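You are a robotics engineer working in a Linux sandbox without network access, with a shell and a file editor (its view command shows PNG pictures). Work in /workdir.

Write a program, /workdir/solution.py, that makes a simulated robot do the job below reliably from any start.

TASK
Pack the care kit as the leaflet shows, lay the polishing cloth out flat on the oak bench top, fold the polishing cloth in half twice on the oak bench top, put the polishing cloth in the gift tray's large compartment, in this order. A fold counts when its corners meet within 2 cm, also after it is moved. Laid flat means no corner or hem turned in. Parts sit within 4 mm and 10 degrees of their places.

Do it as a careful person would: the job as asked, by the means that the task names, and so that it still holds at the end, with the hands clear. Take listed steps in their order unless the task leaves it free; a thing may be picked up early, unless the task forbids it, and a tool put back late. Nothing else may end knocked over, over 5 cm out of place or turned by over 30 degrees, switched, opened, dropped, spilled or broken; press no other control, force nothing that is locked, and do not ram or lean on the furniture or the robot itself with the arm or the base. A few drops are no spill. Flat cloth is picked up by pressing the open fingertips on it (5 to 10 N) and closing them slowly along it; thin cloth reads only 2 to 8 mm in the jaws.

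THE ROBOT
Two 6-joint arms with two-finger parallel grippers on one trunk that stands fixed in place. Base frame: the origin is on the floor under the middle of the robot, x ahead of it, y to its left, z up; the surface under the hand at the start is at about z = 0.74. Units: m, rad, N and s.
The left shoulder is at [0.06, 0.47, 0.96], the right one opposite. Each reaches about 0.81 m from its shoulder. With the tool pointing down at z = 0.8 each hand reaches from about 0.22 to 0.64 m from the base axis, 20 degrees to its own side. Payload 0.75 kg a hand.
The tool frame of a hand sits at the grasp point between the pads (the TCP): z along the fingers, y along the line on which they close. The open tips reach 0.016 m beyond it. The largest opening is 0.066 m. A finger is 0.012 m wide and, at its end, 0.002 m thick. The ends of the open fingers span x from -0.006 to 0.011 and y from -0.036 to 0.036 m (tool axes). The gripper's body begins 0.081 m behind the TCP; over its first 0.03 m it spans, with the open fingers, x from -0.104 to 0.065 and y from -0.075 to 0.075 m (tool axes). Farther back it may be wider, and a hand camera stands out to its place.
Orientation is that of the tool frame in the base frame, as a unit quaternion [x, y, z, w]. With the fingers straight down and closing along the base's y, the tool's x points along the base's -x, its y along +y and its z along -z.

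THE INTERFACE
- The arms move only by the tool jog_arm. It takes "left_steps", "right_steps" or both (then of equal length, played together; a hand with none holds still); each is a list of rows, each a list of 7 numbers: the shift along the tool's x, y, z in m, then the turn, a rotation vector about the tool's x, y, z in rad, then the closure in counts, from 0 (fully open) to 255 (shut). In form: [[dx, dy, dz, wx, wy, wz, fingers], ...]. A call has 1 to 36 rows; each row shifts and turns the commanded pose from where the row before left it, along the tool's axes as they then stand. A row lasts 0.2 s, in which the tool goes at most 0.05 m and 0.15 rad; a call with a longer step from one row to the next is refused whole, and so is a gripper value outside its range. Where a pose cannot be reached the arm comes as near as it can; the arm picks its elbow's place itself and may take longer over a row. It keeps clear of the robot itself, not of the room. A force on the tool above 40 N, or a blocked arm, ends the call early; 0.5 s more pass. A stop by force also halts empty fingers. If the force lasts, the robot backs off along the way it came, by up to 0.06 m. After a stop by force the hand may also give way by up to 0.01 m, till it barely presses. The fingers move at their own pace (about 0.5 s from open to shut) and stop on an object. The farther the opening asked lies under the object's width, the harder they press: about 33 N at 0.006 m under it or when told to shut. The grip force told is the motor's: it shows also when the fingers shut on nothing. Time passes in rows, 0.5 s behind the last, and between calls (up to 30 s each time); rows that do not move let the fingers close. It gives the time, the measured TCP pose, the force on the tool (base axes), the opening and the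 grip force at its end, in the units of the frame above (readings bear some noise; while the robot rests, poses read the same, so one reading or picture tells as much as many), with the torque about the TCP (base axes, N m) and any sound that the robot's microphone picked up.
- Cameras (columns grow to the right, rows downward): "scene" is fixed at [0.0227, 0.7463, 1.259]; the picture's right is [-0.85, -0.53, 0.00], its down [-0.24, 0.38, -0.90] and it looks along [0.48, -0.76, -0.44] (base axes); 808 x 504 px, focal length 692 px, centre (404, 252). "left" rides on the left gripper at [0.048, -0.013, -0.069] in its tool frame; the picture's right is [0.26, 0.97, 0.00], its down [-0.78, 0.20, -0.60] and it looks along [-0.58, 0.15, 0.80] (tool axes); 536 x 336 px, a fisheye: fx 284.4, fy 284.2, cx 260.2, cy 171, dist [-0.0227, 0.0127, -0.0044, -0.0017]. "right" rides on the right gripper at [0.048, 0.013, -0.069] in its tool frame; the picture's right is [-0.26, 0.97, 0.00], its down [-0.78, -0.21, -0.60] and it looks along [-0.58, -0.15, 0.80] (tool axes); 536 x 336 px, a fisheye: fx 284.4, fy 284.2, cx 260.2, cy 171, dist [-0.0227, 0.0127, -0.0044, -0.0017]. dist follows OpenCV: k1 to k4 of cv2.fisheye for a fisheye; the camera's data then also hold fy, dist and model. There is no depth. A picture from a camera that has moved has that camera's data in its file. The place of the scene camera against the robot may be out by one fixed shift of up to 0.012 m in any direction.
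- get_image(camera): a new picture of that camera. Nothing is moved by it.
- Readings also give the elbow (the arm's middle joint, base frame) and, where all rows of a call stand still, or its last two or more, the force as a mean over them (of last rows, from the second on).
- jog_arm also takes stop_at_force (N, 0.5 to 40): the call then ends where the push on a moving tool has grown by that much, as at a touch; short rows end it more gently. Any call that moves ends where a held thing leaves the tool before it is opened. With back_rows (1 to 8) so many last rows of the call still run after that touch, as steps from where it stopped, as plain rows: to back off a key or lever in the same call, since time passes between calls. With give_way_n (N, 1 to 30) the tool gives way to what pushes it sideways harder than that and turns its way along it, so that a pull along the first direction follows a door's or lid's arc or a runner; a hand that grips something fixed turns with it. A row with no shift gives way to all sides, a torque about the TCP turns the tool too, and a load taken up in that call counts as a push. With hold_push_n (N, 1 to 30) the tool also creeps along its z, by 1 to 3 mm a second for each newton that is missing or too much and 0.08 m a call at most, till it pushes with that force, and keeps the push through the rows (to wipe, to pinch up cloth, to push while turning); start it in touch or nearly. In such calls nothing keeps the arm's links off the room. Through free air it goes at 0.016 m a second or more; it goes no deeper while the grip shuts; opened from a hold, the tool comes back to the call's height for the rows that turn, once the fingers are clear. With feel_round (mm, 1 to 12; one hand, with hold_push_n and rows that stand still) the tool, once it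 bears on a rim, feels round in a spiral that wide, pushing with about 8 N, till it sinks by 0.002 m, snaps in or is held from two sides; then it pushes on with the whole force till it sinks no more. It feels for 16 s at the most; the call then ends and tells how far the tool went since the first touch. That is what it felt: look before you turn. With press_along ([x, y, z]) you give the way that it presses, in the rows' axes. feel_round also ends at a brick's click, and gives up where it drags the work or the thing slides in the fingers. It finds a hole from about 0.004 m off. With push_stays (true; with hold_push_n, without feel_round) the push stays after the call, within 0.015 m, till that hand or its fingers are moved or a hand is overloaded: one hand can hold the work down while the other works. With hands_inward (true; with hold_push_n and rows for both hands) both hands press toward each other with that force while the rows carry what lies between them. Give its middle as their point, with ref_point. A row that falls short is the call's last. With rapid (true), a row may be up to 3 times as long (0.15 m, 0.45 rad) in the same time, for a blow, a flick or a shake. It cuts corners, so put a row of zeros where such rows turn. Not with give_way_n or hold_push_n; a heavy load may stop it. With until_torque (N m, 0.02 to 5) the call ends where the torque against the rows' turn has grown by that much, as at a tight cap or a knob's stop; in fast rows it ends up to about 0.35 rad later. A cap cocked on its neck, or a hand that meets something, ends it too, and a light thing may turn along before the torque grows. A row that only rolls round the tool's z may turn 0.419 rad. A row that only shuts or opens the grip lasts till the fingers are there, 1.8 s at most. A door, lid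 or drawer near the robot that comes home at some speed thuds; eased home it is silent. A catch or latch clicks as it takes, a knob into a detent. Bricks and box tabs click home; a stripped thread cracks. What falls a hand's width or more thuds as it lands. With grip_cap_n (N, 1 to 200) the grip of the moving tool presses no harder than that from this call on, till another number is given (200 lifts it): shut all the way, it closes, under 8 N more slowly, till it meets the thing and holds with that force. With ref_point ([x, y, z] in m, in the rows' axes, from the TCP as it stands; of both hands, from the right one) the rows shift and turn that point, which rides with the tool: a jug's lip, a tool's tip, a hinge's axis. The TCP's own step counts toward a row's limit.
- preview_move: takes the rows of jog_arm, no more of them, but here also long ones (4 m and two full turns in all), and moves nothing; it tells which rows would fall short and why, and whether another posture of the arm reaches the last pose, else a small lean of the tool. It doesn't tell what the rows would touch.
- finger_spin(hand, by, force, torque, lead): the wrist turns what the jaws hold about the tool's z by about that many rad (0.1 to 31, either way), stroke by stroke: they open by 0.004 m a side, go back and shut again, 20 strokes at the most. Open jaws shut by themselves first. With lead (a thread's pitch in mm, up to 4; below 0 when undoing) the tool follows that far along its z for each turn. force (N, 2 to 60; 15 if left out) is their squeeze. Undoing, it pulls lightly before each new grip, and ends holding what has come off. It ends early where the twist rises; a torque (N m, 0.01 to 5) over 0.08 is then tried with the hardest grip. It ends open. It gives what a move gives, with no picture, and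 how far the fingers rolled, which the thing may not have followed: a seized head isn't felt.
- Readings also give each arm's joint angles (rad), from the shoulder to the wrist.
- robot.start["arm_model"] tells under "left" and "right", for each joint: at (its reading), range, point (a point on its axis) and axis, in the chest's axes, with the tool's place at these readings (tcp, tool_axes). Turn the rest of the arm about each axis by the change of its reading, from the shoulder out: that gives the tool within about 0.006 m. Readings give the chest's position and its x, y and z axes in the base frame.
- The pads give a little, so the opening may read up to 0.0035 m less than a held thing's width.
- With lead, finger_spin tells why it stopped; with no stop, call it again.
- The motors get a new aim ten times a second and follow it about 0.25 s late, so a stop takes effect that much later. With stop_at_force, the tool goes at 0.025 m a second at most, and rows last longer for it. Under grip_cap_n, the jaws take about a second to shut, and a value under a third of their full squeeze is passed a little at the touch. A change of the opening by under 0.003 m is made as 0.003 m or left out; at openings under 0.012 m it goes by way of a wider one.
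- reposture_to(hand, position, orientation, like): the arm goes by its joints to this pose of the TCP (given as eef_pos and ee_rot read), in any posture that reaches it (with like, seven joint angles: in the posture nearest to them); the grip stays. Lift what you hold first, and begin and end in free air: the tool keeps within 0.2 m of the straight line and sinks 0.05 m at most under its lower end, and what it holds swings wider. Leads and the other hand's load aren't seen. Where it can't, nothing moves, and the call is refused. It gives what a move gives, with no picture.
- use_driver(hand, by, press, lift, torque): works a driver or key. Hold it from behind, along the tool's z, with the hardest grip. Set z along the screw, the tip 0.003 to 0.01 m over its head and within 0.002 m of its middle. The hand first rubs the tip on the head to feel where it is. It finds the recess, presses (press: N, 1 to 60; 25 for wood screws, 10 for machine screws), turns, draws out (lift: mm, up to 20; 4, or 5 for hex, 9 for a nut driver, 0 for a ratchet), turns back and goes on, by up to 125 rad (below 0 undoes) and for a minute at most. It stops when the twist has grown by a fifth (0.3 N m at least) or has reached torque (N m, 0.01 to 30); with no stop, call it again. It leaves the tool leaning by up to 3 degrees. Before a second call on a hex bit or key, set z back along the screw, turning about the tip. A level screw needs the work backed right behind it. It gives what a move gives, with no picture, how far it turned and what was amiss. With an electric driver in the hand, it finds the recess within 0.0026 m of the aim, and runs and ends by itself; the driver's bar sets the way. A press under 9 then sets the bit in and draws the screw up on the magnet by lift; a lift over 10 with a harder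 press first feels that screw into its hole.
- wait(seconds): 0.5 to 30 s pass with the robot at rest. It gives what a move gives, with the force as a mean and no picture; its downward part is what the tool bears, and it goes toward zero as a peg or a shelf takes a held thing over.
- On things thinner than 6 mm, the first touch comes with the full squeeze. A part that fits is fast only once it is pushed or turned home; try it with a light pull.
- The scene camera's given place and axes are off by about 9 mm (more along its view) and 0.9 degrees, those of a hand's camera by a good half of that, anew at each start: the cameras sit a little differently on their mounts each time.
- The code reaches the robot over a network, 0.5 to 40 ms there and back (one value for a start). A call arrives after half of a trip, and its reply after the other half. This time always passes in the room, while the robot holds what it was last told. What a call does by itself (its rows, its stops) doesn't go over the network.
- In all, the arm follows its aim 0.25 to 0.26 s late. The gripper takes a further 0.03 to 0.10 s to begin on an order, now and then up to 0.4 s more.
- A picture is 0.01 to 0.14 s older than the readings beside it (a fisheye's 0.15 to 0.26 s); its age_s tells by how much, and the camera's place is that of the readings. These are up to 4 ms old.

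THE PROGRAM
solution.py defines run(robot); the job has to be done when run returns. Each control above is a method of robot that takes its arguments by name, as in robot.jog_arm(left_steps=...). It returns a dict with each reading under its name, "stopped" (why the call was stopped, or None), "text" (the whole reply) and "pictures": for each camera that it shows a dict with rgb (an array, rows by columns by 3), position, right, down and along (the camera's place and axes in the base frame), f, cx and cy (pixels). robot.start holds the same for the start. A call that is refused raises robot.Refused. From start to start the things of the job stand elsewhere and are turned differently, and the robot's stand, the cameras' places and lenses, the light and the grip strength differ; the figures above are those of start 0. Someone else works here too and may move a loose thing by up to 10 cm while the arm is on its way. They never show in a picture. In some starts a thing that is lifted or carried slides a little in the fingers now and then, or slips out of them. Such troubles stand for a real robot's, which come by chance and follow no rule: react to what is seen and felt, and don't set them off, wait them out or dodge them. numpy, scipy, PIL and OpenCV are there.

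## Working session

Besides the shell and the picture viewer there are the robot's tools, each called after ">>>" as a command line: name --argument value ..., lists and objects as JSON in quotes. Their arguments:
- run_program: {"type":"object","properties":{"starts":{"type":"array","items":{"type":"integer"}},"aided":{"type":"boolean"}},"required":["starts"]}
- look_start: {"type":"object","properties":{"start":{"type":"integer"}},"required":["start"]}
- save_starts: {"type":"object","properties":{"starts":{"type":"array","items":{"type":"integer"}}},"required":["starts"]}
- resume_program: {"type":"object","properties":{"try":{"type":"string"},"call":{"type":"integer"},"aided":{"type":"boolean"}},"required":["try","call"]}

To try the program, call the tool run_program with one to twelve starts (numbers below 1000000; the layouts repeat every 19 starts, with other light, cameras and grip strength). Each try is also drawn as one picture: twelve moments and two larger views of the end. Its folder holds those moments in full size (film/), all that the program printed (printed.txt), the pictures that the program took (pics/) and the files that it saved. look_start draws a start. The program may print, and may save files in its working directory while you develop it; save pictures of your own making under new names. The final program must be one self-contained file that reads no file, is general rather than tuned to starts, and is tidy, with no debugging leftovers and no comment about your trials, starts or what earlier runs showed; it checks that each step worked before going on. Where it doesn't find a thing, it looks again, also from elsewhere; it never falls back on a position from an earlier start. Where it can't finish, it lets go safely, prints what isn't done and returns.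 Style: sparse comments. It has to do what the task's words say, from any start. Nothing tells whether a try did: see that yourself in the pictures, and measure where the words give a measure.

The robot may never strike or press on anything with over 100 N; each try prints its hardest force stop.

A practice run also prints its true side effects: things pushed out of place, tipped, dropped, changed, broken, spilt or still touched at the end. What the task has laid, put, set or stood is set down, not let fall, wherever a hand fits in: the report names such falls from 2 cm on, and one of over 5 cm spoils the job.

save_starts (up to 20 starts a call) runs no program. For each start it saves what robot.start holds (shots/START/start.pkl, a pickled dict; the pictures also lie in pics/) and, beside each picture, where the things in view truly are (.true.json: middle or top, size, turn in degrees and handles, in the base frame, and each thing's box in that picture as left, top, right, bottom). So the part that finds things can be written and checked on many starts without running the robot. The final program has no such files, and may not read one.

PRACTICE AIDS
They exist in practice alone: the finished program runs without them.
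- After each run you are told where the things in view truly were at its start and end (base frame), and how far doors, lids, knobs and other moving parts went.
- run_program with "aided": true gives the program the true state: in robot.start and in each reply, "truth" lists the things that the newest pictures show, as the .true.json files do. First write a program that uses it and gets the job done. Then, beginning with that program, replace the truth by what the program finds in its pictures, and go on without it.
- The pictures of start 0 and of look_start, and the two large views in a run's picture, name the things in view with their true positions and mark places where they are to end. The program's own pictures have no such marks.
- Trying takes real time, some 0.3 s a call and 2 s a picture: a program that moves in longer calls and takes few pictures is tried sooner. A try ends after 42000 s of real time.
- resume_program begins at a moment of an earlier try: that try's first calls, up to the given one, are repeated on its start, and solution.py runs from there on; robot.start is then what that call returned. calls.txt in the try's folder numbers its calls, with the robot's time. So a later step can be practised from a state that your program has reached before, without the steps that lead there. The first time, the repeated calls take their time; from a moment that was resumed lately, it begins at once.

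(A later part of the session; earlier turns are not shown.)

```bash
cd /workdir && cat src/d_rig.py src/e_tray.py src/f_survey.py
```

```text
class Stopped(Trouble):
    """The robot ended a move early."""


class Rig:
    """Both arms and the cameras."""

    def __init__(self, robot):
        self.robot = robot
        self.left, self.right = self.arms = Arm(robot.start, "left"), Arm(robot.start, "right")
        self.scene_lens = Lens(robot.start["pictures"]["scene"])
        self.room = {"bench": [Solid((0.7, 0, BENCH_Z - 0.1), np.eye(3), (0.6, 1.0, 0.1))],
                     "trunk": [Solid((0, 0, 0.7), np.eye(3), (0.17, 0.6, 0.135))]}

    def other(self, arm):
        return self.right if arm is self.left else self.left

    def look(self, arm=None):
        name = arm.side if arm else "scene"
        return View(self.robot.get_image(camera=name)["pictures"][name], arm.lens if arm else self.scene_lens, arm)

    def play(self, rows, trust=0.5, **options):
        """Runs jog rows; `trust` is how much of the miss at the end is put down to the commanded pose."""
        for i in range(0, len(next(iter(rows.values()))), 36):
            try:
                reply = self.robot.jog_arm(**{a.side + "_steps": r[i:i + 36] for a, r in rows.items()}, **options)
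            except self.robot.Refused as refusal:
                reply = dict(self.robot.wait(seconds=0.5), stopped=str(refusal))
            for arm in self.arms:
                arm.read(reply)
            if reply["stopped"]:
                for arm in rows:
                    arm.rest()
                raise Stopped(reply["stopped"])
        for arm in rows:
            arm.command = arm.chain.pose(arm.goal + arm.lead + trust * (arm.q - arm.goal))

    def follow(self, tracks, speed=0.2, opening=None, still=0, **options):
        """Moves along tracks of joint angles, of one length for both arms, at a limited pace."""
        tracks = {a: np.vstack([a.goal] + list(t)) for a, t in tracks.items()}
        cost = 1e-6
        for arm, track in tracks.items():
            poses = [arm.chain.pose(q) for q in track]
            cost = np.maximum(cost, [max(norm(b[0] - a[0]) / min(0.2 * speed, 0.042), norm(rotvec(a[1].T @ b[1])) / 0.12)
                                     for a, b in zip(poses, poses[1:])])
            cost = np.maximum(cost, np.abs(np.diff(track, axis=0)).max(1) / 0.14)
        clock = np.r_[0, np.cumsum(cost)]
        times = np.linspace(0, clock[-1], math.ceil(clock[-1]) + 1)[1:]
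        if clock[-1] > 2 and speed > 0.05:
            times = np.r_[0.3 * times[0], times[:-1], clock[-1] - 0.3 * times[0], clock[-1]]
        rows = {}
        for arm, track in tracks.items():
            steps = np.column_stack([np.interp(times, clock, column) for column in track.T])
            width = arm.opening if opening is None else opening
            rows[arm] = [arm.row(q, width) for q in list(steps) + [steps[-1]] * still]
        self.play(rows, **options)

    def move(self, paths, speed=0.2, **options):
        """Moves tools in straight lines through lists of poses."""
        tracks = {arm: arm.track(poses) for arm, poses in paths.items()}
        if any(track is None for track in tracks.values()):
            raise Trouble("a pose is out of reach")
        self.follow(tracks, speed, **options)

    def settle(self, *arms, within=0.001, tries=4):
        """Takes out what is left between the tools' aims and their readings."""
        for _ in range(tries):
            rows = {}
            for arm in arms:
                if norm(arm.pose()[0] - arm.aim()[0]) > within:
                    goal, arm.goal = arm.goal, arm.q.copy()
                    arm.command = arm.chain.pose(arm.q + arm.lead)
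                    rows[arm] = [arm.row(goal, arm.opening)]
            if not rows:
                return
            self.play(rows, trust=0.0)

    def grip(self, arms, opening, rows=1, **options):
        steps = {a: [a.row(a.goal, w) for w in np.linspace(a.opening, opening, rows + 1)[1:]] for a in arms}
        self.play(steps, trust=0.0, **options)

    def gap(self, points, ignore=()):
        """The least distance from points to the known things in the room."""
        return min(solid.gaps(points).min() for name, solids in self.room.items() if name not in ignore
                   for solid in solids)

    def hand_gap(self, pose, opening, ignore=(), touch=()):
        """The room round a hand at a pose; its fingers alone may touch the things named in `touch`."""
        p, R = pose
        return min(self.gap(p + finger_points(round(opening, 3)) @ R.T, (*ignore, *touch)),
                   self.gap(p + HAND_BODY @ R.T, ignore) - 0.003)

    def arm_gap(self, arm, q, opening=None):
        (p, R), opening = arm.pose(q), arm.opening if opening is None else opening
        points = np.vstack([finger_points(round(opening, 3)), HAND_BODY, arm.load])
        return min(self.gap(p + points @ R.T), self.gap(arm.balls(q)[3:12]) - 0.03)

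    def apart(self, arm, q, other_q=None):
        other = self.other(arm)
        offsets = arm.balls(q)[:, None] - other.balls(other.goal if other_q is None else other_q)
        return float(np.linalg.norm(offsets, axis=-1).min()) - 0.07

    def route(self, arm, q, opening):
        """Joint angles by which the arm gets to q clear of the room and the other arm, or None."""
        def raised(q, z, pull):
            p, R = arm.pose(q)
            p = at(p - pull * unit(at(p - arm.chain.shoulder, 0)), max(z, p[2]))
            lifted = arm.solve(p, arm.leaning(p, R), q)
            return q if lifted is None or np.abs(lifted - q).max() > 1.2 else lifted

        def clear(way):
            track = np.vstack([np.linspace(a, b, int(np.abs((b - a) * [1, 1, 1, 0.4, 0.4, 0.2]).max() / 0.04) + 2)[1:]
                               for a, b in zip(way, way[1:])])
            for k in track:
                p = arm.pose(k)[0]
                need = min([0.018] + [gap - 0.002 + 0.1 * norm(p - place) for place, gap in ends])
                if self.arm_gap(arm, k, opening) < need or self.apart(arm, k) < between:
                    return None
            return track
        ends = [(arm.pose(k)[0], self.arm_gap(arm, k, opening)) for k in (arm.goal, q)]
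        between = min(0.015, self.apart(arm, arm.goal) - 0.003)
        for z, pull in ((0, 0), (0.87, 0), (0.93, 0), (0.96, 0.06), (1.05, 0.04), (1.05, 0.15)):
            track = clear([arm.goal, raised(arm.goal, z, pull), raised(q, z, pull), q] if z else [arm.goal, q])
            if track is not None:
                return track
        return None

    def go(self, arm, q, opening=None, speed=0.2, alone=True, **options):
        """Takes an arm through free air to joint angles q; if it works alone, the other one makes way."""
        if q is None:
            raise Trouble("a pose is out of reach")
        widest = max(arm.opening, opening or 0.0, arm.width)
        track = self.route(arm, q, widest)
        if track is None and alone:
            self.park(self.other(arm))
            track = self.route(arm, q, widest)
        if track is None:
            raise Trouble(f"there is no free way for the {arm.side} arm")
        self.follow({arm: track}, speed, opening, **options)

    def park(self, arm):
        q = arm.solve(arm.chain.shoulder + [0.27, -0.05 * arm.outward, 0.07], downward(0))
        if np.abs(q - arm.goal).max() > 0.1:
            self.go(arm, q, alone=False)


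class Tray:
    """The gift tray; its x axis runs from the large compartment to the foam with the pockets."""
    HALF = np.array([0.127, 0.11])
    TOP, FLOOR = BENCH_Z + 0.026, BENCH_Z + 0.0055
    FOAM_X, POCKET_X, PLAY = 0.0543, 0.089, 0.0015
    POCKETS = {"rouge stick": (0.0905, 0.01), "silver dip jar": (0.0445, 0.022), "gem wash bottle": (-0.0065, 0.015),
               "buffing block": (-0.05, None), "polish stick": (-0.0895, 0.01)}

    def __init__(self, place):
        self.place = np.array(place, float)
        rims = [(np.array([self.FOAM_X, y, self.TOP]), heading(0)) for y in np.arange(-0.09, 0.091, 0.008)]
        for y, radius in self.POCKETS.values():
            middle = np.array([self.POCKET_X, y, self.TOP])
            if radius:
                rims += [(middle + heading(a) * (radius + self.PLAY), heading(a))
                         for a in np.arange(0, 2 * math.pi, 0.004 / radius)]
            else:
                rims += [(middle + p, n) for p, n in self.sides(np.array([0.025, 0.011]) + self.PLAY, 0.004)]
        self.rims = np.array(rims).transpose(1, 0, 2)
        self.outline = np.array(self.sides(self.HALF, 0.008)).transpose(1, 0, 2)

    @staticmethod
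    def sides(half, step):
        return [(heading(k * math.pi / 2) * half[k % 2] + heading((k + 1) * math.pi / 2) * s, heading(k * math.pi / 2))
                for k in range(4) for s in np.arange(step - half[1 - k % 2], half[1 - k % 2] - step / 2, step)]

    @property
    def yaw(self):
        return self.place[2]

    def world(self, points, place=None):
        place = self.place if place is None else place
        return np.asarray(points) @ rz(place[2]).T + at(place, 0)

    def local(self, points):
        return (np.asarray(points) - at(self.place, 0)) @ rz(self.yaw)

    def pocket(self, name):
        return self.world([self.POCKET_X, self.POCKETS[name][0], self.FLOOR])

    def footprint(self, margin=0.0):
        return rectangle(self.place, self.yaw, self.HALF + margin)

    def solids(self):
        foam = Solid(self.world([(self.FOAM_X + self.HALF[0]) / 2, 0, BENCH_Z]), rz(self.yaw),
                     ((self.HALF[0] - self.FOAM_X) / 2, self.HALF[1], self.TOP - BENCH_Z))
        floor = Solid(at(self.place, BENCH_Z), rz(self.yaw), (*self.HALF, 0.005))
        return [foam, floor] + walls(self.place, self.yaw, self.HALF, self.TOP - BENCH_Z, 0.005)

    @classmethod
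    def find(cls, views):
        """A rough place from the colours of the compartment, the foam and the bench round them."""
        plan = Plan((0.05, -0.65), (0.95, 0.8), 0.005)
        blue, other, wood, seen = (np.zeros(plan.shape, np.float32) for _ in range(4))
        for view in views:
            colours, free = plan.lay(view, cls.TOP - 0.005)
            blue += free & is_tray(colours)
            wood += free & is_wood(colours)
            other += free & ~is_tray(colours) & ~is_wood(colours) & (colours.max(-1) < 110)
            seen += free
        blue, other, wood = (m / np.maximum(seen, 1) for m in (blue, other, wood))
        patch, best = Plan((-0.2, -0.2), (0.201, 0.201), plan.cell), (0.0, None)
        for yaw in np.arange(-math.pi, math.pi, math.pi / 36):
            whole = patch.fill(rectangle((0, 0), yaw, cls.HALF))
            foam = whole & (patch.xy @ heading(yaw)[:2] > cls.FOAM_X)
            ring = patch.fill(rectangle((0, 0), yaw, cls.HALF + 0.02)) & ~whole
            score = sum(cv2.filter2D(image, -1, kernel.astype(np.float32), borderType=cv2.BORDER_CONSTANT)
                        for image, kernel in ((blue - wood, whole & ~foam), (other - wood, foam), (wood - blue, ring)))
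            k = np.unravel_index(np.argmax(score), score.shape)
            if score[k] / whole.sum() > best[0]:
                best = score[k] / whole.sum(), (*plan.xy[k], yaw)
        return cls(best[1]) if best[0] > 0.45 else None

    def match(self, view, reach):
        """Model points with the pixels and normals of the edges found for them."""
        turn = rz(self.yaw).T
        points, out = self.outline
        wall_seen = ((self.local(view.c) - points) * out).sum(1) > 0
        points = points + UP * np.where(wall_seen, BENCH_Z, self.TOP)[:, None]
        uv, n = view.normals(self.world(points), np.cross(UP, out) @ turn, out @ turn)
        good, uv = view.find_edges(uv, n, reach, lambda c: c[..., 0], lambda a, b, rise: (
            (rise > 18) & (a[..., 2] > 0.9 * a[..., 0]) & (a[..., 0] < 110) & is_wood(b)))
        found = [(points[good], (uv - 0.35 * n)[good], n[good])]
        if reach <= 8:
            points, out = self.rims
            uv, n = view.normals(self.world(points), np.cross(UP, out) @ turn, out @ turn)
            wall_seen = ((uv - view.pixels(self.world(points) - 0.02 * UP)) * n).sum(1) > 5
            good, uv = view.find_edges(uv, n, reach, lambda c: c.mean(-1), lambda a, b, rise: (
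                (rise > 8) & (a.max(-1) < 60) & (b.max(-1) < 125) & (np.ptp(b, axis=-1) < 22)))
            good &= wall_seen
            found.append((points[good], (uv + 0.2 * n)[good], n[good]))
        return tuple(np.concatenate(column) for column in zip(*found))

    def misses(self, view, match, place=None, pose=None):
        points, uv, n = match
        return ((view.pixels(self.world(points, place), pose) - uv) * n).sum(1)


def robust_fit(residuals, count, scale=0.6, rounds=30):
    """Least squares over parameters that are each expected within about one of zero."""
    def weighted(x):
        r = residuals(x) / scale
        return np.concatenate([np.sign(r) * np.sqrt(np.log1p(r * r)), x])
    return least_squares(weighted, np.zeros(count), method="lm", diff_step=1e-4, max_nfev=rounds * count).x


def match_fingers(arm, views):
    """Finds the open fingers in the hand's pictures and sets the camera's mount by them."""
    view = copy.copy(views[0])
    view.rgb = np.median([v.rgb for v in views], 0) if len(views) > 2 else np.max([v.rgb for v in views], 0)
    points, along, out = finger_edges(view.width)
    m, M = arm.nominal_mount
    shifts = np.array(list(itertools.product(np.arange(-0.014, 0.0141, 0.002), repeat=3)))
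    uv, n = view.normals(points - shifts[:, None], along, out, (m, M))
    grey = view.rgb.mean(-1).clip(35, 75)
    arm.errors[9:12] = shifts[np.argmax((sample(grey, uv + 4 * n) - sample(grey, uv - 4 * n)).sum(1))]
    arm.errors[12:] = 0
    for reach in (7, 3):
        uv, n = view.normals(points, along, out, arm.mount())
        good, uv = view.find_edges(uv, n, reach, lambda c: c.mean(-1),
                                   lambda a, b, rise: (rise > 14) & (a.mean(-1) < 60), np.ones_like(view.clear))

        def misses(errors, match=(points[good], uv[good], n[good])):
            return ((view.pixels(match[0], arm.mount(errors)) - match[1]) * match[2]).sum(1)
        start = arm.errors.copy()
        arm.errors[9:12] += 0.003 * robust_fit(lambda x: misses(start + np.r_[[0] * 9, 0.003 * x, 0, 0, 0]), 3)
    return misses


def calibrate(tray, views, fingers, reaches):
    """Fits the arms' errors and the tray's place to the tray's edges in all the views."""
    arms, size = list(fingers), len(Arm.SPREAD)
    for reach in reaches:
        matches = [tray.match(view, reach) for view in views]

        def unpack(x):
            errors = {arm: x[3 + i * size:3 + (i + 1) * size] * Arm.SPREAD for i, arm in enumerate(arms)}
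            return tray.place + x[:3] * [0.03, 0.03, 0.1], errors

        def residuals(x):
            place, errors = unpack(x)
            r = [tray.misses(v, m, place, v.arm.camera(v.q, errors[v.arm])) for v, m in zip(views, matches)]
            r = np.concatenate(r) / max(0.6, reach / 8)
            f = np.concatenate([fingers[arm](errors[arm]) for arm in arms]) / 0.4
            return np.concatenate([0.5 * np.sign(r) * np.sqrt(np.log1p(r * r)), np.arctan(f), x])
        start = np.concatenate([np.zeros(3)] + [arm.errors / Arm.SPREAD for arm in arms])
        tray.place, errors = unpack(least_squares(residuals, start, max_nfev=12).x)
        for arm in arms:
            arm.errors = errors[arm]
        for view in views:
            view.update()
    return [float(np.mean(np.abs(tray.misses(v, m)) < 1.5)) * min(1.0, len(m[0]) / 60) if len(m[0]) else 0.0
            for v, m in zip(views, matches)]


def is_cloth(c):
    r, g, b = c[..., 0], c[..., 1], c[..., 2]
    return (b > 1.16 * g + 2) & (r > 1.08 * g) & (b > 0.97 * r) & (b < 1.7 * r)


def is_pale(c):
    return (c.min(-1) > 70) & (c.min(-1) > 0.68 * c.max(-1)) & (c[..., 0] > 0.97 * c[..., 2])


def viewpoint(rig, arm, target, distance, toward, slant, yaw=None, ray=(-0.35, 0.0, 0.94)):
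    """Joint angles from which the hand's camera looks at a target, slanted toward a bearing, or nearly so."""
    options = []
    for relax in (0, 0.15, 0.3, 0.45, 0.6, 0.9):
        sight = heading(toward) * math.sin(slant) - UP * math.cos(slant)
        sight = sight + relax * unit(at(target - arm.chain.shoulder, 0))
        for turn in np.arange(-3, 3.1, 0.25):
            R = swing(downward(turn) @ ray, sight) @ downward(turn)
            q = arm.solve(arm.facing(target, distance, R, ray), R, None, 0.005)
            if q is not None and abs(q[3]) < 1.4:
                options.append((8 * relax + (np.abs(q - arm.goal).max() if yaw is None else 2 * abs(wrap(turn - yaw))), q))
    return next((q for _, q in sorted(options, key=lambda o: o[0]) if rig.arm_gap(arm, q, OPEN) > 0.025), None)


def sweep(rig, ahead):
    """Pictures of the whole bench from high up."""
    views = []
    for aside, leans in ((0.2, (-0.12, 0.25, 0.6)), (0.46, (0.6, 0.25, -0.12))):
        for lean in leans:
            tracks = {}
            for arm in rig.arms:
                R = downward(0, lean)
                tracks[arm] = [arm.solve(np.array([ahead, aside * arm.outward, 1.27]) + arm.chain.hand * R[:, 2], R)]
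            rig.follow(tracks, opening=OPEN, still=1)
            views += [rig.look(arm) for arm in rig.arms]
    return views


def survey(rig):
    """Finds the tray and calibrates the arms on it; gives the tray and all the pictures taken."""
    views, tray = [], None
    for ahead in (0.32, 0.38):
        views += sweep(rig, ahead)
        fingers = {arm: match_fingers(arm, [v for v in views if v.arm is arm]) for arm in rig.arms}
        for view in views:
            view.update()
        tray = Tray.find(views)
        if tray:
            break
    else:
        raise Trouble("the gift tray was not found")
    rig.room["unseen"] = [Solid(at(tray.place, BENCH_Z), np.eye(3), (1, 1, 0.09))]
    close = []
    for arm in rig.arms:
        s = arm.outward
        for distance, toward, slant, yaw in ((0.36, 0, 0.35, 0), (0.25, 0, 0.5, -0.3), (0.26, -1.2, 0.6, -1.2),
                                             (0.33, -1.2, 0.2, -1.7), (0.26, 0.5, 0.45, 0.6)):
            rig.go(arm, viewpoint(rig, arm, at(tray.place, Tray.TOP), distance, toward * s, slant, yaw * s), still=1)
            close.append(rig.look(arm))
        rig.park(arm)
    calibrate(tray, close, fingers, (25, 12))
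    fits = calibrate(tray, close + views, fingers, (6, 3))
    if np.median(fits[:len(close)]) < 0.6:
        raise Trouble("the gift tray's edges were not found")
    del rig.room["unseen"]
    rig.room["tray"] = tray.solids()
    return tray, close + views
```

```bash
cd /workdir && cat src/g_bench.py src/k_outline.py
```

```text
def mosaic(plan, views, z, measure):
    """The mean of a measure of colour over all views of the plane at height z."""
    total, count = np.zeros((2, *plan.shape), np.float32)
    for view in views:
        colours, seen = plan.lay(view, z)
        total += seen * measure(colours)
        count += seen
    return total / np.maximum(count, 1)


def fit_box(plan, image, half, filled=True):
    """The place and yaw at which a rectangle, or its rim alone, best matches an image, and how well."""
    size = math.ceil((norm(half) + 0.02) / plan.cell)
    grid = plan.cell * np.dstack(np.meshgrid(*[np.arange(-size, size + 1)] * 2))

    def fit(yaw):
        gap = (np.abs(grid @ rz(yaw)[:2, :2]) - half).max(-1) / plan.cell
        body, rim = np.clip(0.5 - gap, 0, 1), np.clip(1 - np.abs(gap) / (3 if filled else 1.5), 0, 1)
        kernel = (body / body.sum() / 2 + rim * (2 * body - 1) / rim.sum()) if filled else rim / rim.sum()
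        score = cv2.filter2D(image.astype(np.float32), -1, kernel.astype(np.float32), borderType=cv2.BORDER_CONSTANT)
        k = np.unravel_index(np.argmax(score), score.shape)
        return float(score[k]), yaw, tuple(plan.xy[k])
    rough = max(fit(yaw) for yaw in np.arange(-math.pi / 2, math.pi / 2, 0.06))[1]
    score, yaw, place = max(fit(rough + turn) for turn in np.arange(-0.05, 0.051, 0.01))
    return at(place, 0), yaw, score


class Bench:
    """The bench's edges and what stands on it besides the kit."""
    PLAN = Plan((0.1, -0.95), (1.15, 0.95), 0.004)
    LEAFLET, BOARD = np.array([0.0965, 0.21, 0.1325]), np.array([0.15, 0.0375, 0.004])

    def __init__(self, views, tray):
        plan = self.PLAN
        wood = mosaic(plan, views, BENCH_Z, is_wood)
        lit = mosaic(plan, views, BENCH_Z, lambda c: is_wood(c) & (c[..., 0] > 125))
        x, y = plan.xy[0, :, 0], plan.xy[:, 0, 1]
        self.front = self.ends(x, lit.mean(0), tray.footprint(0.015)[:, 0])[0]
        self.back = self.ends(x, np.percentile(wood, 85, axis=0), tray.footprint()[:, 0])[1]
        right, left = self.ends(y, wood[:, x > self.front].mean(1), tray.footprint(0.2)[:, 1])
        self.sides = {-1: right, 1: left}
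        self.solids = {"walls": [Solid((0.7, y + side * 0.1, 1), np.eye(3), (1, 0.1, 1)) for side, y in self.sides.items()]}
        covered = (wood < 0.2) & plan.fill([(self.front, right), (self.back, right), (self.back, left), (self.front, left)])
        covered &= ~plan.fill(tray.footprint(0.004))
        place, yaw, score = fit_box(plan, covered * (1 - 0.3 * x), self.LEAFLET[:2] - (0.02, 0))
        if score > 0.4:
            place += 0.02 * heading(yaw)
            lean = math.atan2(self.LEAFLET[0], self.LEAFLET[2])
            self.solids["leaflet"] = [
                Solid(at(place, BENCH_Z + self.LEAFLET[2]), rz(yaw) @ ry(lean), (0.003, 0.213, norm(self.LEAFLET[::2]))),
                Solid(at(place + 0.06 * heading(yaw), BENCH_Z), rz(yaw), (0.05, 0.213, self.LEAFLET[2]))]
            covered &= ~plan.fill(rectangle(place + 0.2 * heading(yaw), yaw, self.LEAFLET[:2] + (0.205, 0.06)))
        bulky = morph(morph(covered, cv2.MORPH_CLOSE, 2), cv2.MORPH_OPEN, 16)
        raised = mosaic(plan, views, BENCH_Z + 2 * self.BOARD[2], is_wood) < 0.3
        place, yaw, score = fit_box(plan, raised & morph(covered & ~bulky, cv2.MORPH_DILATE, 3), self.BOARD[:2] - 0.004)
        if score > 0.5:
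            self.solids["board"] = [Solid(at(place, BENCH_Z + self.BOARD[2]), rz(yaw), self.BOARD)]
        count, labels = cv2.connectedComponents(bulky.astype(np.uint8))
        cloth, self.solids["clutter"] = mosaic(plan, views, BENCH_Z, is_cloth), []
        for k in range(1, count):
            if cloth[labels == k].mean() < 0.1:
                middle, size, degrees = cv2.minAreaRect((plan.xy[labels == k] * 1000).astype(np.float32))
                self.solids["clutter"].append(Solid(at(np.array(middle) / 1000, BENCH_Z), rz(math.radians(degrees)),
                                                    (size[0] / 2000 + 0.03, size[1] / 2000 + 0.03, 0.08)))

    @staticmethod
    def ends(places, wood, within):
        """Where the wood begins and ends on either side of a stretch."""
        rise = ndimage.gaussian_filter1d(wood, 1, order=1)
        return places[np.argmax(rise * (places < within.min()))], places[np.argmin(rise * (places > within.max()))]


class Basket:
    """The basket that holds the cloth at first."""
    RIM, HEIGHT = np.array([0.093, 0.098]), 0.06

    def __init__(self, place, yaw):
        self.place, self.yaw = place, yaw

    @classmethod
    def find(cls, views, near, facing=0.0):
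        plan = Plan(near[:2] - 0.25, near[:2] + 0.25, 0.002)
        light = mosaic(plan, views, BENCH_Z + cls.HEIGHT - 0.001, lambda c: c[..., 2])
        ridge = light - cv2.morphologyEx(light, cv2.MORPH_OPEN, disc(3))
        place, yaw, score = fit_box(plan, np.minimum(ridge / 15, 1), cls.RIM, filled=False)
        return cls(place, facing + wrap(4 * (yaw - facing)) / 4) if score > 0.45 else None

    def footprint(self, margin=0.0):
        return rectangle(self.place, self.yaw, self.RIM + margin)

    def solids(self):
        return walls(self.place, self.yaw, self.RIM + 0.003, self.HEIGHT, 0.007)


class Corner:
    """A point of the cloth's outline that may be one of its own corners."""

    def __init__(self, outline, index):
        def along(a, b):
            return outline.points[(index + np.arange(a, b, np.sign(b))) % len(outline.points)]
        self.index, self.place = index, outline.points[index]
        legs = [unit(along(12 * s, 22 * s).mean(0) - along(2 * s, 9 * s).mean(0)) for s in (1, -1)]
        self.inward, self.angle = unit(along(8, 18).mean(0) + along(-8, -18).mean(0) - 2 * self.place), angle(*legs)
        self.blur = max(sample(outline.blur, outline.PLAN.cells(along(3 * s, 25 * s))).mean() for s in (1, -1))
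        self.score = math.exp(-(max(0.0, abs(self.angle - 1.2) - 0.45) / 0.3) ** 2 - (max(0.0, self.blur - 0.004) / 0.008) ** 2)


class Outline:
    """The cloth as seen from above. Where the views disagree on its edge (`blur`), it is off the bench."""
    SIDE = 0.28
    PLAN = Plan((0.1, -0.8), (1.0, 0.8), 0.002)

    def __init__(self, views, z=BENCH_Z + 0.002):
        self.z = z
        cloth, ground, seen = np.any([self.classify(view) for view in views], 0)
        self.blur = cv2.distanceTransform(morph(cloth, cv2.MORPH_CLOSE, 2).astype(np.uint8), cv2.DIST_L2, 3) * self.PLAN.cell
        self.trace(cloth & ~ground)
        self.hidden = self.PLAN.xy[morph(self.mask, cv2.MORPH_DILATE, 2) & ~seen]

    def classify(self, view):
        colours, seen = self.PLAN.lay(view, self.z)
        seen &= np.linalg.norm(self.PLAN.xy - view.c[:2], axis=-1) < 1.6 * (view.c[2] - self.z)
        return seen & is_cloth(colours), seen & (is_wood(colours) | is_tray(colours)), seen

    def trace(self, mask):
        mask = largest(morph(morph(mask, cv2.MORPH_CLOSE, 2), cv2.MORPH_OPEN, 1))
        self.mask = ndimage.binary_fill_holes(mask)
        self.share, self.corners = self.mask.sum() * (self.PLAN.cell / self.SIDE) ** 2, []
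        if self.share < 0.04:
            return
        self.centre = at(self.PLAN.xy[self.mask].mean(0), 0)
        ring = cv2.findContours(self.mask.astype(np.uint8), cv2.RETR_EXTERNAL, cv2.CHAIN_APPROX_NONE)[0][0][:, 0]
        ring = ndimage.gaussian_filter1d(self.PLAN.places(ring), 0.8, axis=0, mode="wrap")
        run = np.r_[0, np.cumsum(np.linalg.norm(np.diff(ring, axis=0), axis=1))]
        marks = np.arange(0, run[-1], self.PLAN.cell)
        self.points = np.column_stack([np.interp(marks, run, ring[:, 0]), np.interp(marks, run, ring[:, 1]), 0 * marks])
        before, after = unit(self.points - np.roll(self.points, 12, 0)), unit(np.roll(self.points, -12, 0) - self.points)
        bend = np.arctan2(np.cross(before, after)[:, 2], (before * after).sum(1))
        bend *= np.sign(bend.sum())
        peaks = (bend > 0.65) & (bend == ndimage.maximum_filter1d(bend, 25, mode="wrap"))
        self.corners = [Corner(self, i) for i in np.flatnonzero(peaks)]

    def refresh(self, view):
        """Takes a close picture's word for what it shows; tells whether the cloth is still where it was."""
        cloth, ground, _ = self.classify(view)
        changed = (cloth & ~self.mask) | (ground & self.mask)
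        self.trace(cloth | (self.mask & ~ground))
        return self.share >= 0.04 and not morph(changed, cv2.MORPH_OPEN, 9).any()

    def corner_near(self, place, within=0.03):
        return min((c for c in self.corners if norm(c.place - at(place, 0)) < within),
                   key=lambda c: norm(c.place - at(place, 0)), default=None)

    def extreme(self, direction):
        return self.points[np.argmax(self.points @ direction)]

    def covers(self, place):
        return sample(self.mask.astype(np.float32), self.PLAN.cells(place)) > 0.5

    def hem(self, place, outward):
        """Where the cloth ends on the line through a place."""
        line = at(place, 0) + np.arange(-0.08, 0.08, 0.001)[:, None] * outward
        inside = self.covers(line)
        if not inside.any():
            raise Trouble("the cloth's hem is not where it was")
        return line[inside][-1]

    def is_hem(self, a, b):
        """Whether one whole hem runs straight between two corners."""
        across, (i, j) = np.cross(UP, unit(b.place - a.place)), sorted((a.index, b.index))
        off = np.abs((self.points - a.place) @ across)
        bulge = min(off[i:j].max(), np.r_[off[j:], off[:i]].max())
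        return bulge < 0.025 and 0.22 < norm(b.place - a.place) < 0.295 and min(a.angle, b.angle) > 0.95 and a.score * b.score > 0.2

    def straight_edge(self, corners):
        """A place well along the longest straight edge that leaves one of the corners, and the way inward there."""
        def run(index, sense):
            line = self.points[(index + sense * np.arange(3, 76)) % len(self.points)]
            count = max(n for n in range(1, len(line)) if np.abs(np.cross(line[:n] - line[0], unit(line[n] - line[0]))).max() < 0.004)
            return line[:count + 1]
        line = max((run(k, sense) for k in [c.index for c in corners] or [0] for sense in (1, -1)), key=len)
        inward = np.cross(UP, unit(line[-1] - line[0]))
        return line[-len(line) // 8], inward * np.sign(inward @ (self.centre - line[-1]))

    def yaw(self):
        return wrap(4 * math.radians(cv2.minAreaRect((self.points[:, :2] * 1000).astype(np.float32))[2])) / 4

    def shortfall(self):
        """How far the cloth falls short of a full square at worst, and toward which side."""
        middle, _, degrees = cv2.minAreaRect((self.points[:, :2] * 1000).astype(np.float32))
        corners = rectangle(np.array(middle) / 1000, math.radians(degrees), self.SIDE / 2)
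        rim = np.linspace(corners, np.roll(corners, 1, 0), 12, endpoint=False).reshape(-1, 2)
        outside = cv2.distanceTransform((~self.mask).astype(np.uint8), cv2.DIST_L2, 5) * self.PLAN.cell
        misses = sample(outside, self.PLAN.cells(rim))
        return misses.max(), unit(at(rim[np.argmax(misses)], 0) - self.centre)

    def flat(self):
        square = sum(c.angle < 1.95 for c in self.corners) == len(self.corners) == 4
        return square and self.share > 0.915 and self.shortfall()[0] < 0.02

    def slide(self, views, outward, depth, farthest):
        """Finds how the cloth's end toward `outward` has slid inward; gives the map from old places to new."""
        end = self.points @ outward > self.extreme(outward) @ outward - depth
        normal = np.cross(UP, unit(np.roll(self.points, -3, 0) - np.roll(self.points, 3, 0)))[end][::2]
        points = self.points[end][::2]
        normal *= np.sign(((points - self.centre) * normal).sum())
        cloth, ground, _ = np.any([self.classify(view) for view in views], 0)
        field = cv2.GaussianBlur(np.where(ground, -1, cloth).astype(np.float32), (0, 0), 2)
        middle, across = points.mean(0), np.cross(UP, outward)
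        shifts = np.array([b * across - a * outward for a in np.arange(-0.01, farthest, 0.002)
                           for b in np.arange(-0.024, 0.025, 0.002)])
        best = (-np.inf,)
        for turn in np.arange(-0.16, 0.161, 0.01):
            inner, outer = (sample(field, self.PLAN.cells((points + s * normal - middle) @ rz(turn).T + middle + shifts[:, None]))
                            for s in (-0.003, 0.005))
            score = (np.minimum(inner, -outer).clip(0) + inner.clip(None, 0)).sum(1)
            best = max(best, (score.max(), turn, np.argmax(score)))
        if best[0] < 6:
            raise Trouble("the cloth's far hem is out of sight")
        return lambda p: rz(best[1]) @ (p - middle) + middle + shifts[best[2]]
```

```bash
cd /workdir && cat dev/tracer.py dev/cache.py dev/ed.py dev/stub.py dev/x_cloth.py dev/x3.py dev/rec.py dev/off.py build.py; ls; ls runs | tail -20
```

```text
"""dev harness: traces kit methods into log.txt, saves states for resuming"""
import sys,os,re,time,pickle,functools,traceback,io; sys.path[:0]=['/workdir/dev']
import kit
from kit import *
from rec import Rec
np.set_printoptions(precision=4,suppress=True,linewidth=200)
class G: rec=None; depth=0; T={}; off=np.zeros(3); f=None; ctx={}; base=0
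def mm(v): return np.round(np.asarray(v)*1000).astype(int).tolist()
def log(*a): print('%4d %4d'%(G.rec.n,G.rec.clock),' '*G.depth,*a,file=G.f,flush=True)
def truth(n):
    for t in G.rec.truth or []: G.T[t['name']]=t
    return G.T.get(n)
def cloth():
    c=truth('polishing cloth')
    return '' if not c else '%s %.2f'%(str(mm(np.array(c['own_corners'])+G.off-[0,0,.74])).replace(' ',''),c['lies_open'])
def start_no(): return int(re.search(r'start(\d+)',os.getcwd()).group(1))
class P(pickle.Pickler):
    def persistent_id(s,o):
        if isinstance(o,Rec): return 'rec'
        if isinstance(o,View): return 'view'
kit.Lens.__getstate__=lambda s:{k:v for k,v in s.__dict__.items() if k!='grid'}
def _set(s,d): s.__dict__.update(d); s.grid=s.rays(np.dstack(np.meshgrid(np.arange(s.shape[1]),np.arange(s.shape[0]))))
kit.Lens.__setstate__=_set
class U(pickle.Unpickler):
    def persistent_load(s,k): return G.rec if k=='rec' else None
def save():
    with open('state%d.pkl'%G.rec.n,'wb') as f: P(f).dump((G.ctx,G.off,G.T))
def restore(d,n):
    G.ctx,G.off,G.T=U(open('/workdir/runs/%s/state%d.pkl'%(d,n),'rb')).load(); G.rec.n=n; return G.ctx
def begin(robot):
    G.rec=Rec(robot); G.f=open('log.txt','w'); return G.rec
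def brief(r):
    if isinstance(r,Outline): return 'share %.2f'%r.share+(' c%s short %d '%(mm(r.centre[:2]),r.shortfall()[0]*1000)+' '.join('(%d,%d a%.1f s%.1f)'%(*mm(c.place[:2]),c.angle,c.score) for c in r.corners) if r.share>.04 else '')
    if isinstance(r,Basket): return '%s %.0f'%(mm(r.place[:2]),math.degrees(r.yaw))
    if isinstance(r,np.ndarray): return str(mm(r)) if r.size<4 else ''
    if isinstance(r,Arm): return r.side
    if isinstance(r,(bool,np.bool_,str)): return str(r)
    if isinstance(r,float): return '%.3f'%r
    if hasattr(r,'brief'): return r.brief()
    return ''
def trace(cls,names,saving=(),state=cloth):
    for n in names.split():
        def w(fn,n=n):
            @functools.wraps(fn)
            def g(s,*a,**k):
                if n in saving: save()
                n0=G.rec.n; G.depth+=1; tag=G.rec.tag; G.rec.tag=n
                try: r=fn(s,*a,**k)
                except Exception as e:
                    G.depth-=1; G.rec.tag=tag; log('%s@%d'%(n,n0),'RAISED',repr(e)[:110]); raise
                G.depth-=1; G.rec.tag=tag; log('%s@%d'%(n,n0),brief(a[0]) if a and isinstance(a[0],(Arm,str)) else '',brief(r),'w%.1f/%.1f'%tuple(x.width*1000 for x in s.rig.arms),state()); return r
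            return g
        setattr(cls,n,w(getattr(cls,n)))
_follow=Rig.follow
def follow(s,tracks,*a,**k):
    for arm,t in tracks.items():
        t=[arm.goal]+list(t)
        if len(t)==2: t=list(np.linspace(t[0],t[1],6))
        t=t[::max(1,len(t)//12)]+t[-1:]
        pts=np.vstack([p+np.vstack([finger_points(round(arm.width,3)),HAND_BODY])@R.T for p,R in map(arm.pose,t)])
        for n,so in s.room.items():
            if n not in('bench','unseen') and so and n not in G.ctx.get('quiet',()):
                g=min(x.gaps(pts).min() for x in so)
                if g<.003: log('  near',arm.side,n,round(g*1000))
    T={a:[a.goal]+list(tracks.get(a,[a.goal]*len(next(iter(tracks.values()))))) for a in s.arms}
    g=min(s.apart(s.left,a,b) for a,b in list(zip(T[s.left],T[s.right]))[::3])
    if g<0: log('  arms apart',round(g*1000))
    try: return _follow(s,tracks,*a,**k)
    except Stopped as e: log('  stopped',str(e)[:100]); raise
Rig.follow=follow
def guarded(fn):
    def run(robot):
        try: fn(robot)
        except Exception as ex:
            log('EXC',repr(ex),[(f.name,f.lineno) for f in traceback.extract_tb(ex.__traceback__) if f.name!='g'][1:])
    return run
def cached(rig):
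    """calibration and bench of starts 0-18 from the stored survey"""
    E,pl,T=pickle.load(open('/workdir/tmp/cal%d.pkl'%start_no(),'rb')); bench,basket=pickle.load(open('/workdir/tmp/bench%d.pkl'%start_no(),'rb'))
    for a in rig.arms: a.errors=E[a.side]
    tray=Tray(pl); G.off=at(pl[:2]-T['gift tray']['centre'][:2],0); G.T=T
    rig.room.update(bench.solids,tray=tray.solids(),basket=basket.solids())
    return tray,bench,basket
def resume(robot,d,n,call=None):
    begin(robot); c=restore(d,n); rig=c['f'].rig
    if call:
        G.rec.n=call
        for a in rig.arms: a.read(robot.start); a.rest(); a.opening=0 if a.width<.02 else a.width
    return c
def pic(*cs):
    for c in cs or ['scene']: G.rec.get_image(camera=c)
    log('pic',*[mm(a.tips()-[0,0,.74]) for a in G.ctx['f'].rig.arms],cloth())
def stepwise(rig,*cs):
    mv=rig.move
    def move(paths,*a,**k):
        for i in range(len(next(iter(paths.values())))):
            mv({x:p[i:i+1] for x,p in paths.items()},*a,**k); pic(*cs)
    rig.move=move
from off import *
def rundir(k): return glob.glob('/workdir/runs/03[34]_start%d'%k)[0]
def build(k):
    L,arms,V=replay(rundir(k)); views,close=V[:12],V[12:22]
    t=time.process_time()
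    fingers={a:match_fingers(a,[v for v in views if v.arm is a]) for a in arms.values()}
    for v in V: v.update()
    tray=Tray.find(views)
    calibrate(tray,close,fingers,(25,12)); fits=calibrate(tray,close+views,fingers,(6,3))
    T={}
    for x in L:
        for t_ in x[3].get('truth') or []: T[t_['name']]=t_
    pickle.dump(({s:a.errors for s,a in arms.items()},tray.place,T),open('/workdir/tmp/cal%d.pkl'%k,'wb'))
    print(k,((tray.place[:2]-T['gift tray']['centre'][:2])*1000).round(1),round(math.degrees(tray.yaw),2),np.round(np.median(fits[:10]),2),np.round(min(fits[:10]),2),round(time.process_time()-t,1),flush=True)
def get(k):
    L,arms,V=replay(rundir(k)); E,pl,T=pickle.load(open('/workdir/tmp/cal%d.pkl'%k,'rb'))
    for s,a in arms.items(): a.errors=E[s]
    for v in V: v.update()
    return L,arms,V,Tray(pl),T
if __name__=='__main__':
    for k in map(int,sys.argv[1:]): build(k)
"""ed.sub(file,old,new); ed.fn(file,name,new_source) replaces a def (method or function)"""
import re,glob
def path(f): return glob.glob('/workdir/src/%s_*.py'%f)[0] if len(f)==1 else f
def sub(f,a,b):
    p=path(f); s=open(p).read(); assert s.count(a)==1,(s.count(a),a); open(p,'w').write(s.replace(a,b))
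def fn(f,name,new):
    p=path(f); L=open(p).read().split('\n')
    I=[i for i,l in enumerate(L) if re.match(r'\s*(def|class) %s\b'%name,l)]; assert len(I)==1,(name,I); i=I[0]
    ind=len(L[i])-len(L[i].lstrip()); j=i+1
    while j<len(L) and (not L[j].strip() or len(L[j])-len(L[j].lstrip())>ind): j+=1
    while not L[j-1].strip(): j-=1
    while L[i-1].strip().startswith('@'): i-=1
    new=new.strip('\n').split('\n') if new.strip() else []
    if not new:
        while not L[i-1].strip(): i-=1
    open(p,'w').write('\n'.join(L[:i]+new+L[j:]))
"""kinematic stand-in: make(k) -> rig,tray,bench,basket ; moves are perfect, problems are printed"""
from off import *
def mm(v): return np.round(np.asarray(v)*1000).astype(int).tolist()
def play(s,rows,trust=0,**o):
    for a in rows: a.q=a.goal.copy(); a.width=a.opening or .003
    s.rows=getattr(s,'rows',0)+len(next(iter(rows.values())))
Rig.play=play
_f=Rig.follow
def follow(s,tracks,*a,**k):
    n=len(next(iter(tracks.values())))
    T={x:np.array([x.goal]+list(tracks.get(x,[x.goal]*n))) for x in s.arms}
    if n==1: T={x:np.linspace(t[0],t[1],10) for x,t in T.items()}
    g=min(s.apart(s.left,p,q) for p,q in list(zip(T[s.left],T[s.right]))[::2]); s.worst['apart']=min(s.worst.get('apart',1),g)
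    for arm in tracks:
        pts=np.vstack([p+np.vstack([finger_points(round(arm.width,3)),HAND_BODY])@R.T for p,R in map(arm.pose,T[arm][::2])])
        for nm,so in s.room.items():
            if nm!='bench' and so: s.worst[nm]=min(s.worst.get(nm,1),min(x.gaps(pts).min() for x in so))
        s.worst['pitch']=min(s.worst.get('pitch',9),np.abs(T[arm][:,4]).min()/10)
    return _f(s,tracks,*a,**k)
Rig.follow=follow
_t=Arm.track
def track(s,poses,q=None,pieces=12):
    r=_t(s,poses,q,pieces)
    if r is None:
        i=next(i for i in range(len(poses)) if _t(s,poses[:i+1],q,pieces) is None); pre=_t(s,poses[:i],q,pieces)
        Arm.why=(s.side,i,mm(poses[i][0]),'from',(pre[-1] if pre else s.goal).round(2),'to',s.solve(*poses[i]))
    return r
Arm.track=track
def report(rig,lim=.006):
    w={k:round(v*1000) for k,v in rig.worst.items() if v<lim}; rig.worst={}; return w
def make(k):
    class R:
        Refused=KeyError
        start=pickle.load(open('/workdir/shots/%d/start.pkl'%k,'rb'))
    rig=Rig(R); rig.worst={}
    E,pl,T=pickle.load(open('/workdir/tmp/cal%d.pkl'%k,'rb')); bench,basket=pickle.load(open('/workdir/tmp/bench%d.pkl'%k,'rb'))
    for a in rig.arms: a.errors=E[a.side]
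    tray=Tray(pl); rig.room.update(bench.solids,tray=tray.solids(),basket=basket.solids()); rig.T=T
    return rig,tray,bench,basket
def packed(rig,tray): rig.room['parts']=[Solid(tray.pocket(n)+UP*h/2,np.eye(3),(0,0,h/2),rad) for n,rad,h in zip(Tray.POCKETS,(.01,.022,.015,.025,.01),(.064,.048,.076,.046,.064))]
def put(arm,pose,opening=0.):
    arm.q=arm.solve(*pose); arm.rest(); arm.opening=opening; arm.width=opening or .003
import sys; sys.path[:0]=['/workdir/dev']
from tracer import *
trace(Folder,'see move_basket draw_out take_middle trail lay turn shift take_corner open_out spread recover take_hem first_fold second_fold take_spine stow',saving=('see',))
@guarded
def run(robot):
    rig=Rig(begin(robot)); tray,bench,basket=cached(rig)
    rig.room['parts']=[Solid(tray.pocket(n)+UP*h/2,np.eye(3),(0,0,h/2),rad) for n,rad,h in zip(Tray.POCKETS,(.01,.022,.015,.025,.01),(.064,.048,.076,.046,.064))]
    f=Folder(rig,tray,bench,basket,-1); G.ctx=dict(f=f,home=basket,quiet=('basket',))
    f.last_seen=basket.place
    f.first_fold(f.spread())
    f.second_fold(f.see(.3))
    f.stow(f.see(.25))
    f.see(.25)
    f.move_basket(basket)
import sys; sys.path[:0]=['/workdir/dev']
from tracer import *
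trace(Folder,'see move_basket draw_out drag lay take_hem turn take_corner trail',saving=('see',))
@guarded
def run(robot):
    k=start_no(); c=resume(robot,'042_start%d'%k,{5:68,8:68,9:66}[k]); f=c['f']; rig=f.rig; arm=f.main
    c['b']=f.move_basket(c['b'],Basket(f.spot(.47,.45),0.))
    o=f.see(); n0,n1,f0,f1=f.corners(o)
    if k==5:
        f.drag(arm,f1+.03*unit(o.centre-f1),f1+[.07,0,0]); o=f.see()
    else:
        s=o.centre+.09*f.out; f.drag(arm,s,s+[-.04,-.2,0]); f.last_seen=o.centre+[-.04,-.2,0]; o=f.see()
    f.shift(o,f.spot(.17,.185)-o.centre); o=f.see()
    for i in range(2):
        n0,n1,f0,f1=f.corners(o); al=unit(n1-n0); inw=np.cross(UP,al)
        f.take_hem(f.helper,o,n0+.035*al,inw,bearing(al)); f.take_hem(arm,o,n1-.035*al,inw,bearing(al),alone=False)
        w=norm(arm.tips()-f.helper.tips()); log('span',w)
        f.lay(max(w,.195)); o=f.see(); f.shift(o,f.spot(.18,.185)-o.centre); o=f.see()
import pickle,time,cv2,numpy as np
class Rec:
    """dev proxy: logs every call"""
    def __init__(s,robot):
        s.r=robot; s.start=robot.start; s.Refused=robot.Refused; s.n=0; s.clock=0; s.tag=''
        s.f=open('log.pkl','wb'); s.dump('start',{},robot.start); s.truth=robot.start.get('truth'); s.t0=time.time()
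    def dump(s,name,kw,r):
        r=dict(r); r['pictures']={c:{**p,'rgb':cv2.imencode('.png',np.asarray(p['rgb']),[cv2.IMWRITE_PNG_COMPRESSION,1])[1]} for c,p in r.get('pictures',{}).items()}
        pickle.dump((s.n,name,kw,r,s.tag),s.f); s.f.flush()
    def __getattr__(s,name):
        fn=getattr(s.r,name)
        def call(**kw):
            s.n+=1
            r=fn(**kw)
            if r.get('truth'): s.truth=r['truth']
            if 'clock' in r: s.clock=r['clock']; s.last=r
            s.dump(name,kw,r); return r
        return call
def load(d):
    out=[]
    with open(d+'/log.pkl','rb') as f:
        while True:
            try: x=pickle.load(f)
            except Exception: break
            for p in x[3]['pictures'].values(): p['rgb']=cv2.imdecode(p['rgb'],1)
            out.append(x)
    return out
import re,sys,pickle,time,glob,json; sys.path[:0]=['/workdir/dev','/workdir']
from kit import *
from rec import load
from mont import montage
np.set_printoptions(precision=4,suppress=True,linewidth=200)
def replay(d):
    L=load(d); st=L[0][3]
    if 'arm_model' not in st or len(st['pictures'])<3: st=pickle.load(open('/workdir/shots/%d/start.pkl'%int(re.search(r'start(\d+)',d).group(1)),'rb'))
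    arms={s:Arm(st,s) for s in('left','right')}; V=[]
    for n,name,kw,r,tag in L:
        if 'left_eef_pos' in r:
            for a in arms.values(): a.read(r)
        if name=='get_image' and kw['camera']!='scene':
            a=arms[kw['camera']]; v=View(r['pictures'][a.side],a.lens,a); v.n=n; v.truth=r.get('truth'); v.tag=tag; V.append(v)
    return L,arms,V
def bgr(v): return v.rgb[...,::-1].clip(0,255).astype(np.uint8).copy()
import glob
src=''.join(open(f).read() for f in sorted(glob.glob('/workdir/src/[a-z]_*.py')))
open('/workdir/dev/kit.py','w').write(src)
build.py
crop.py
dev
last.sh
mont.py
pics
runs
shots
solution.py
src
start0
tmp
039_start16
039_start3
039_start6
040_start1
040_start6
041_start1
041_start2
041_start3
041_start4
042_start10
042_start5
042_start7
042_start8
042_start9
043_start8
044_start5
045_start0
045_start11
045_start12
045_start6
```

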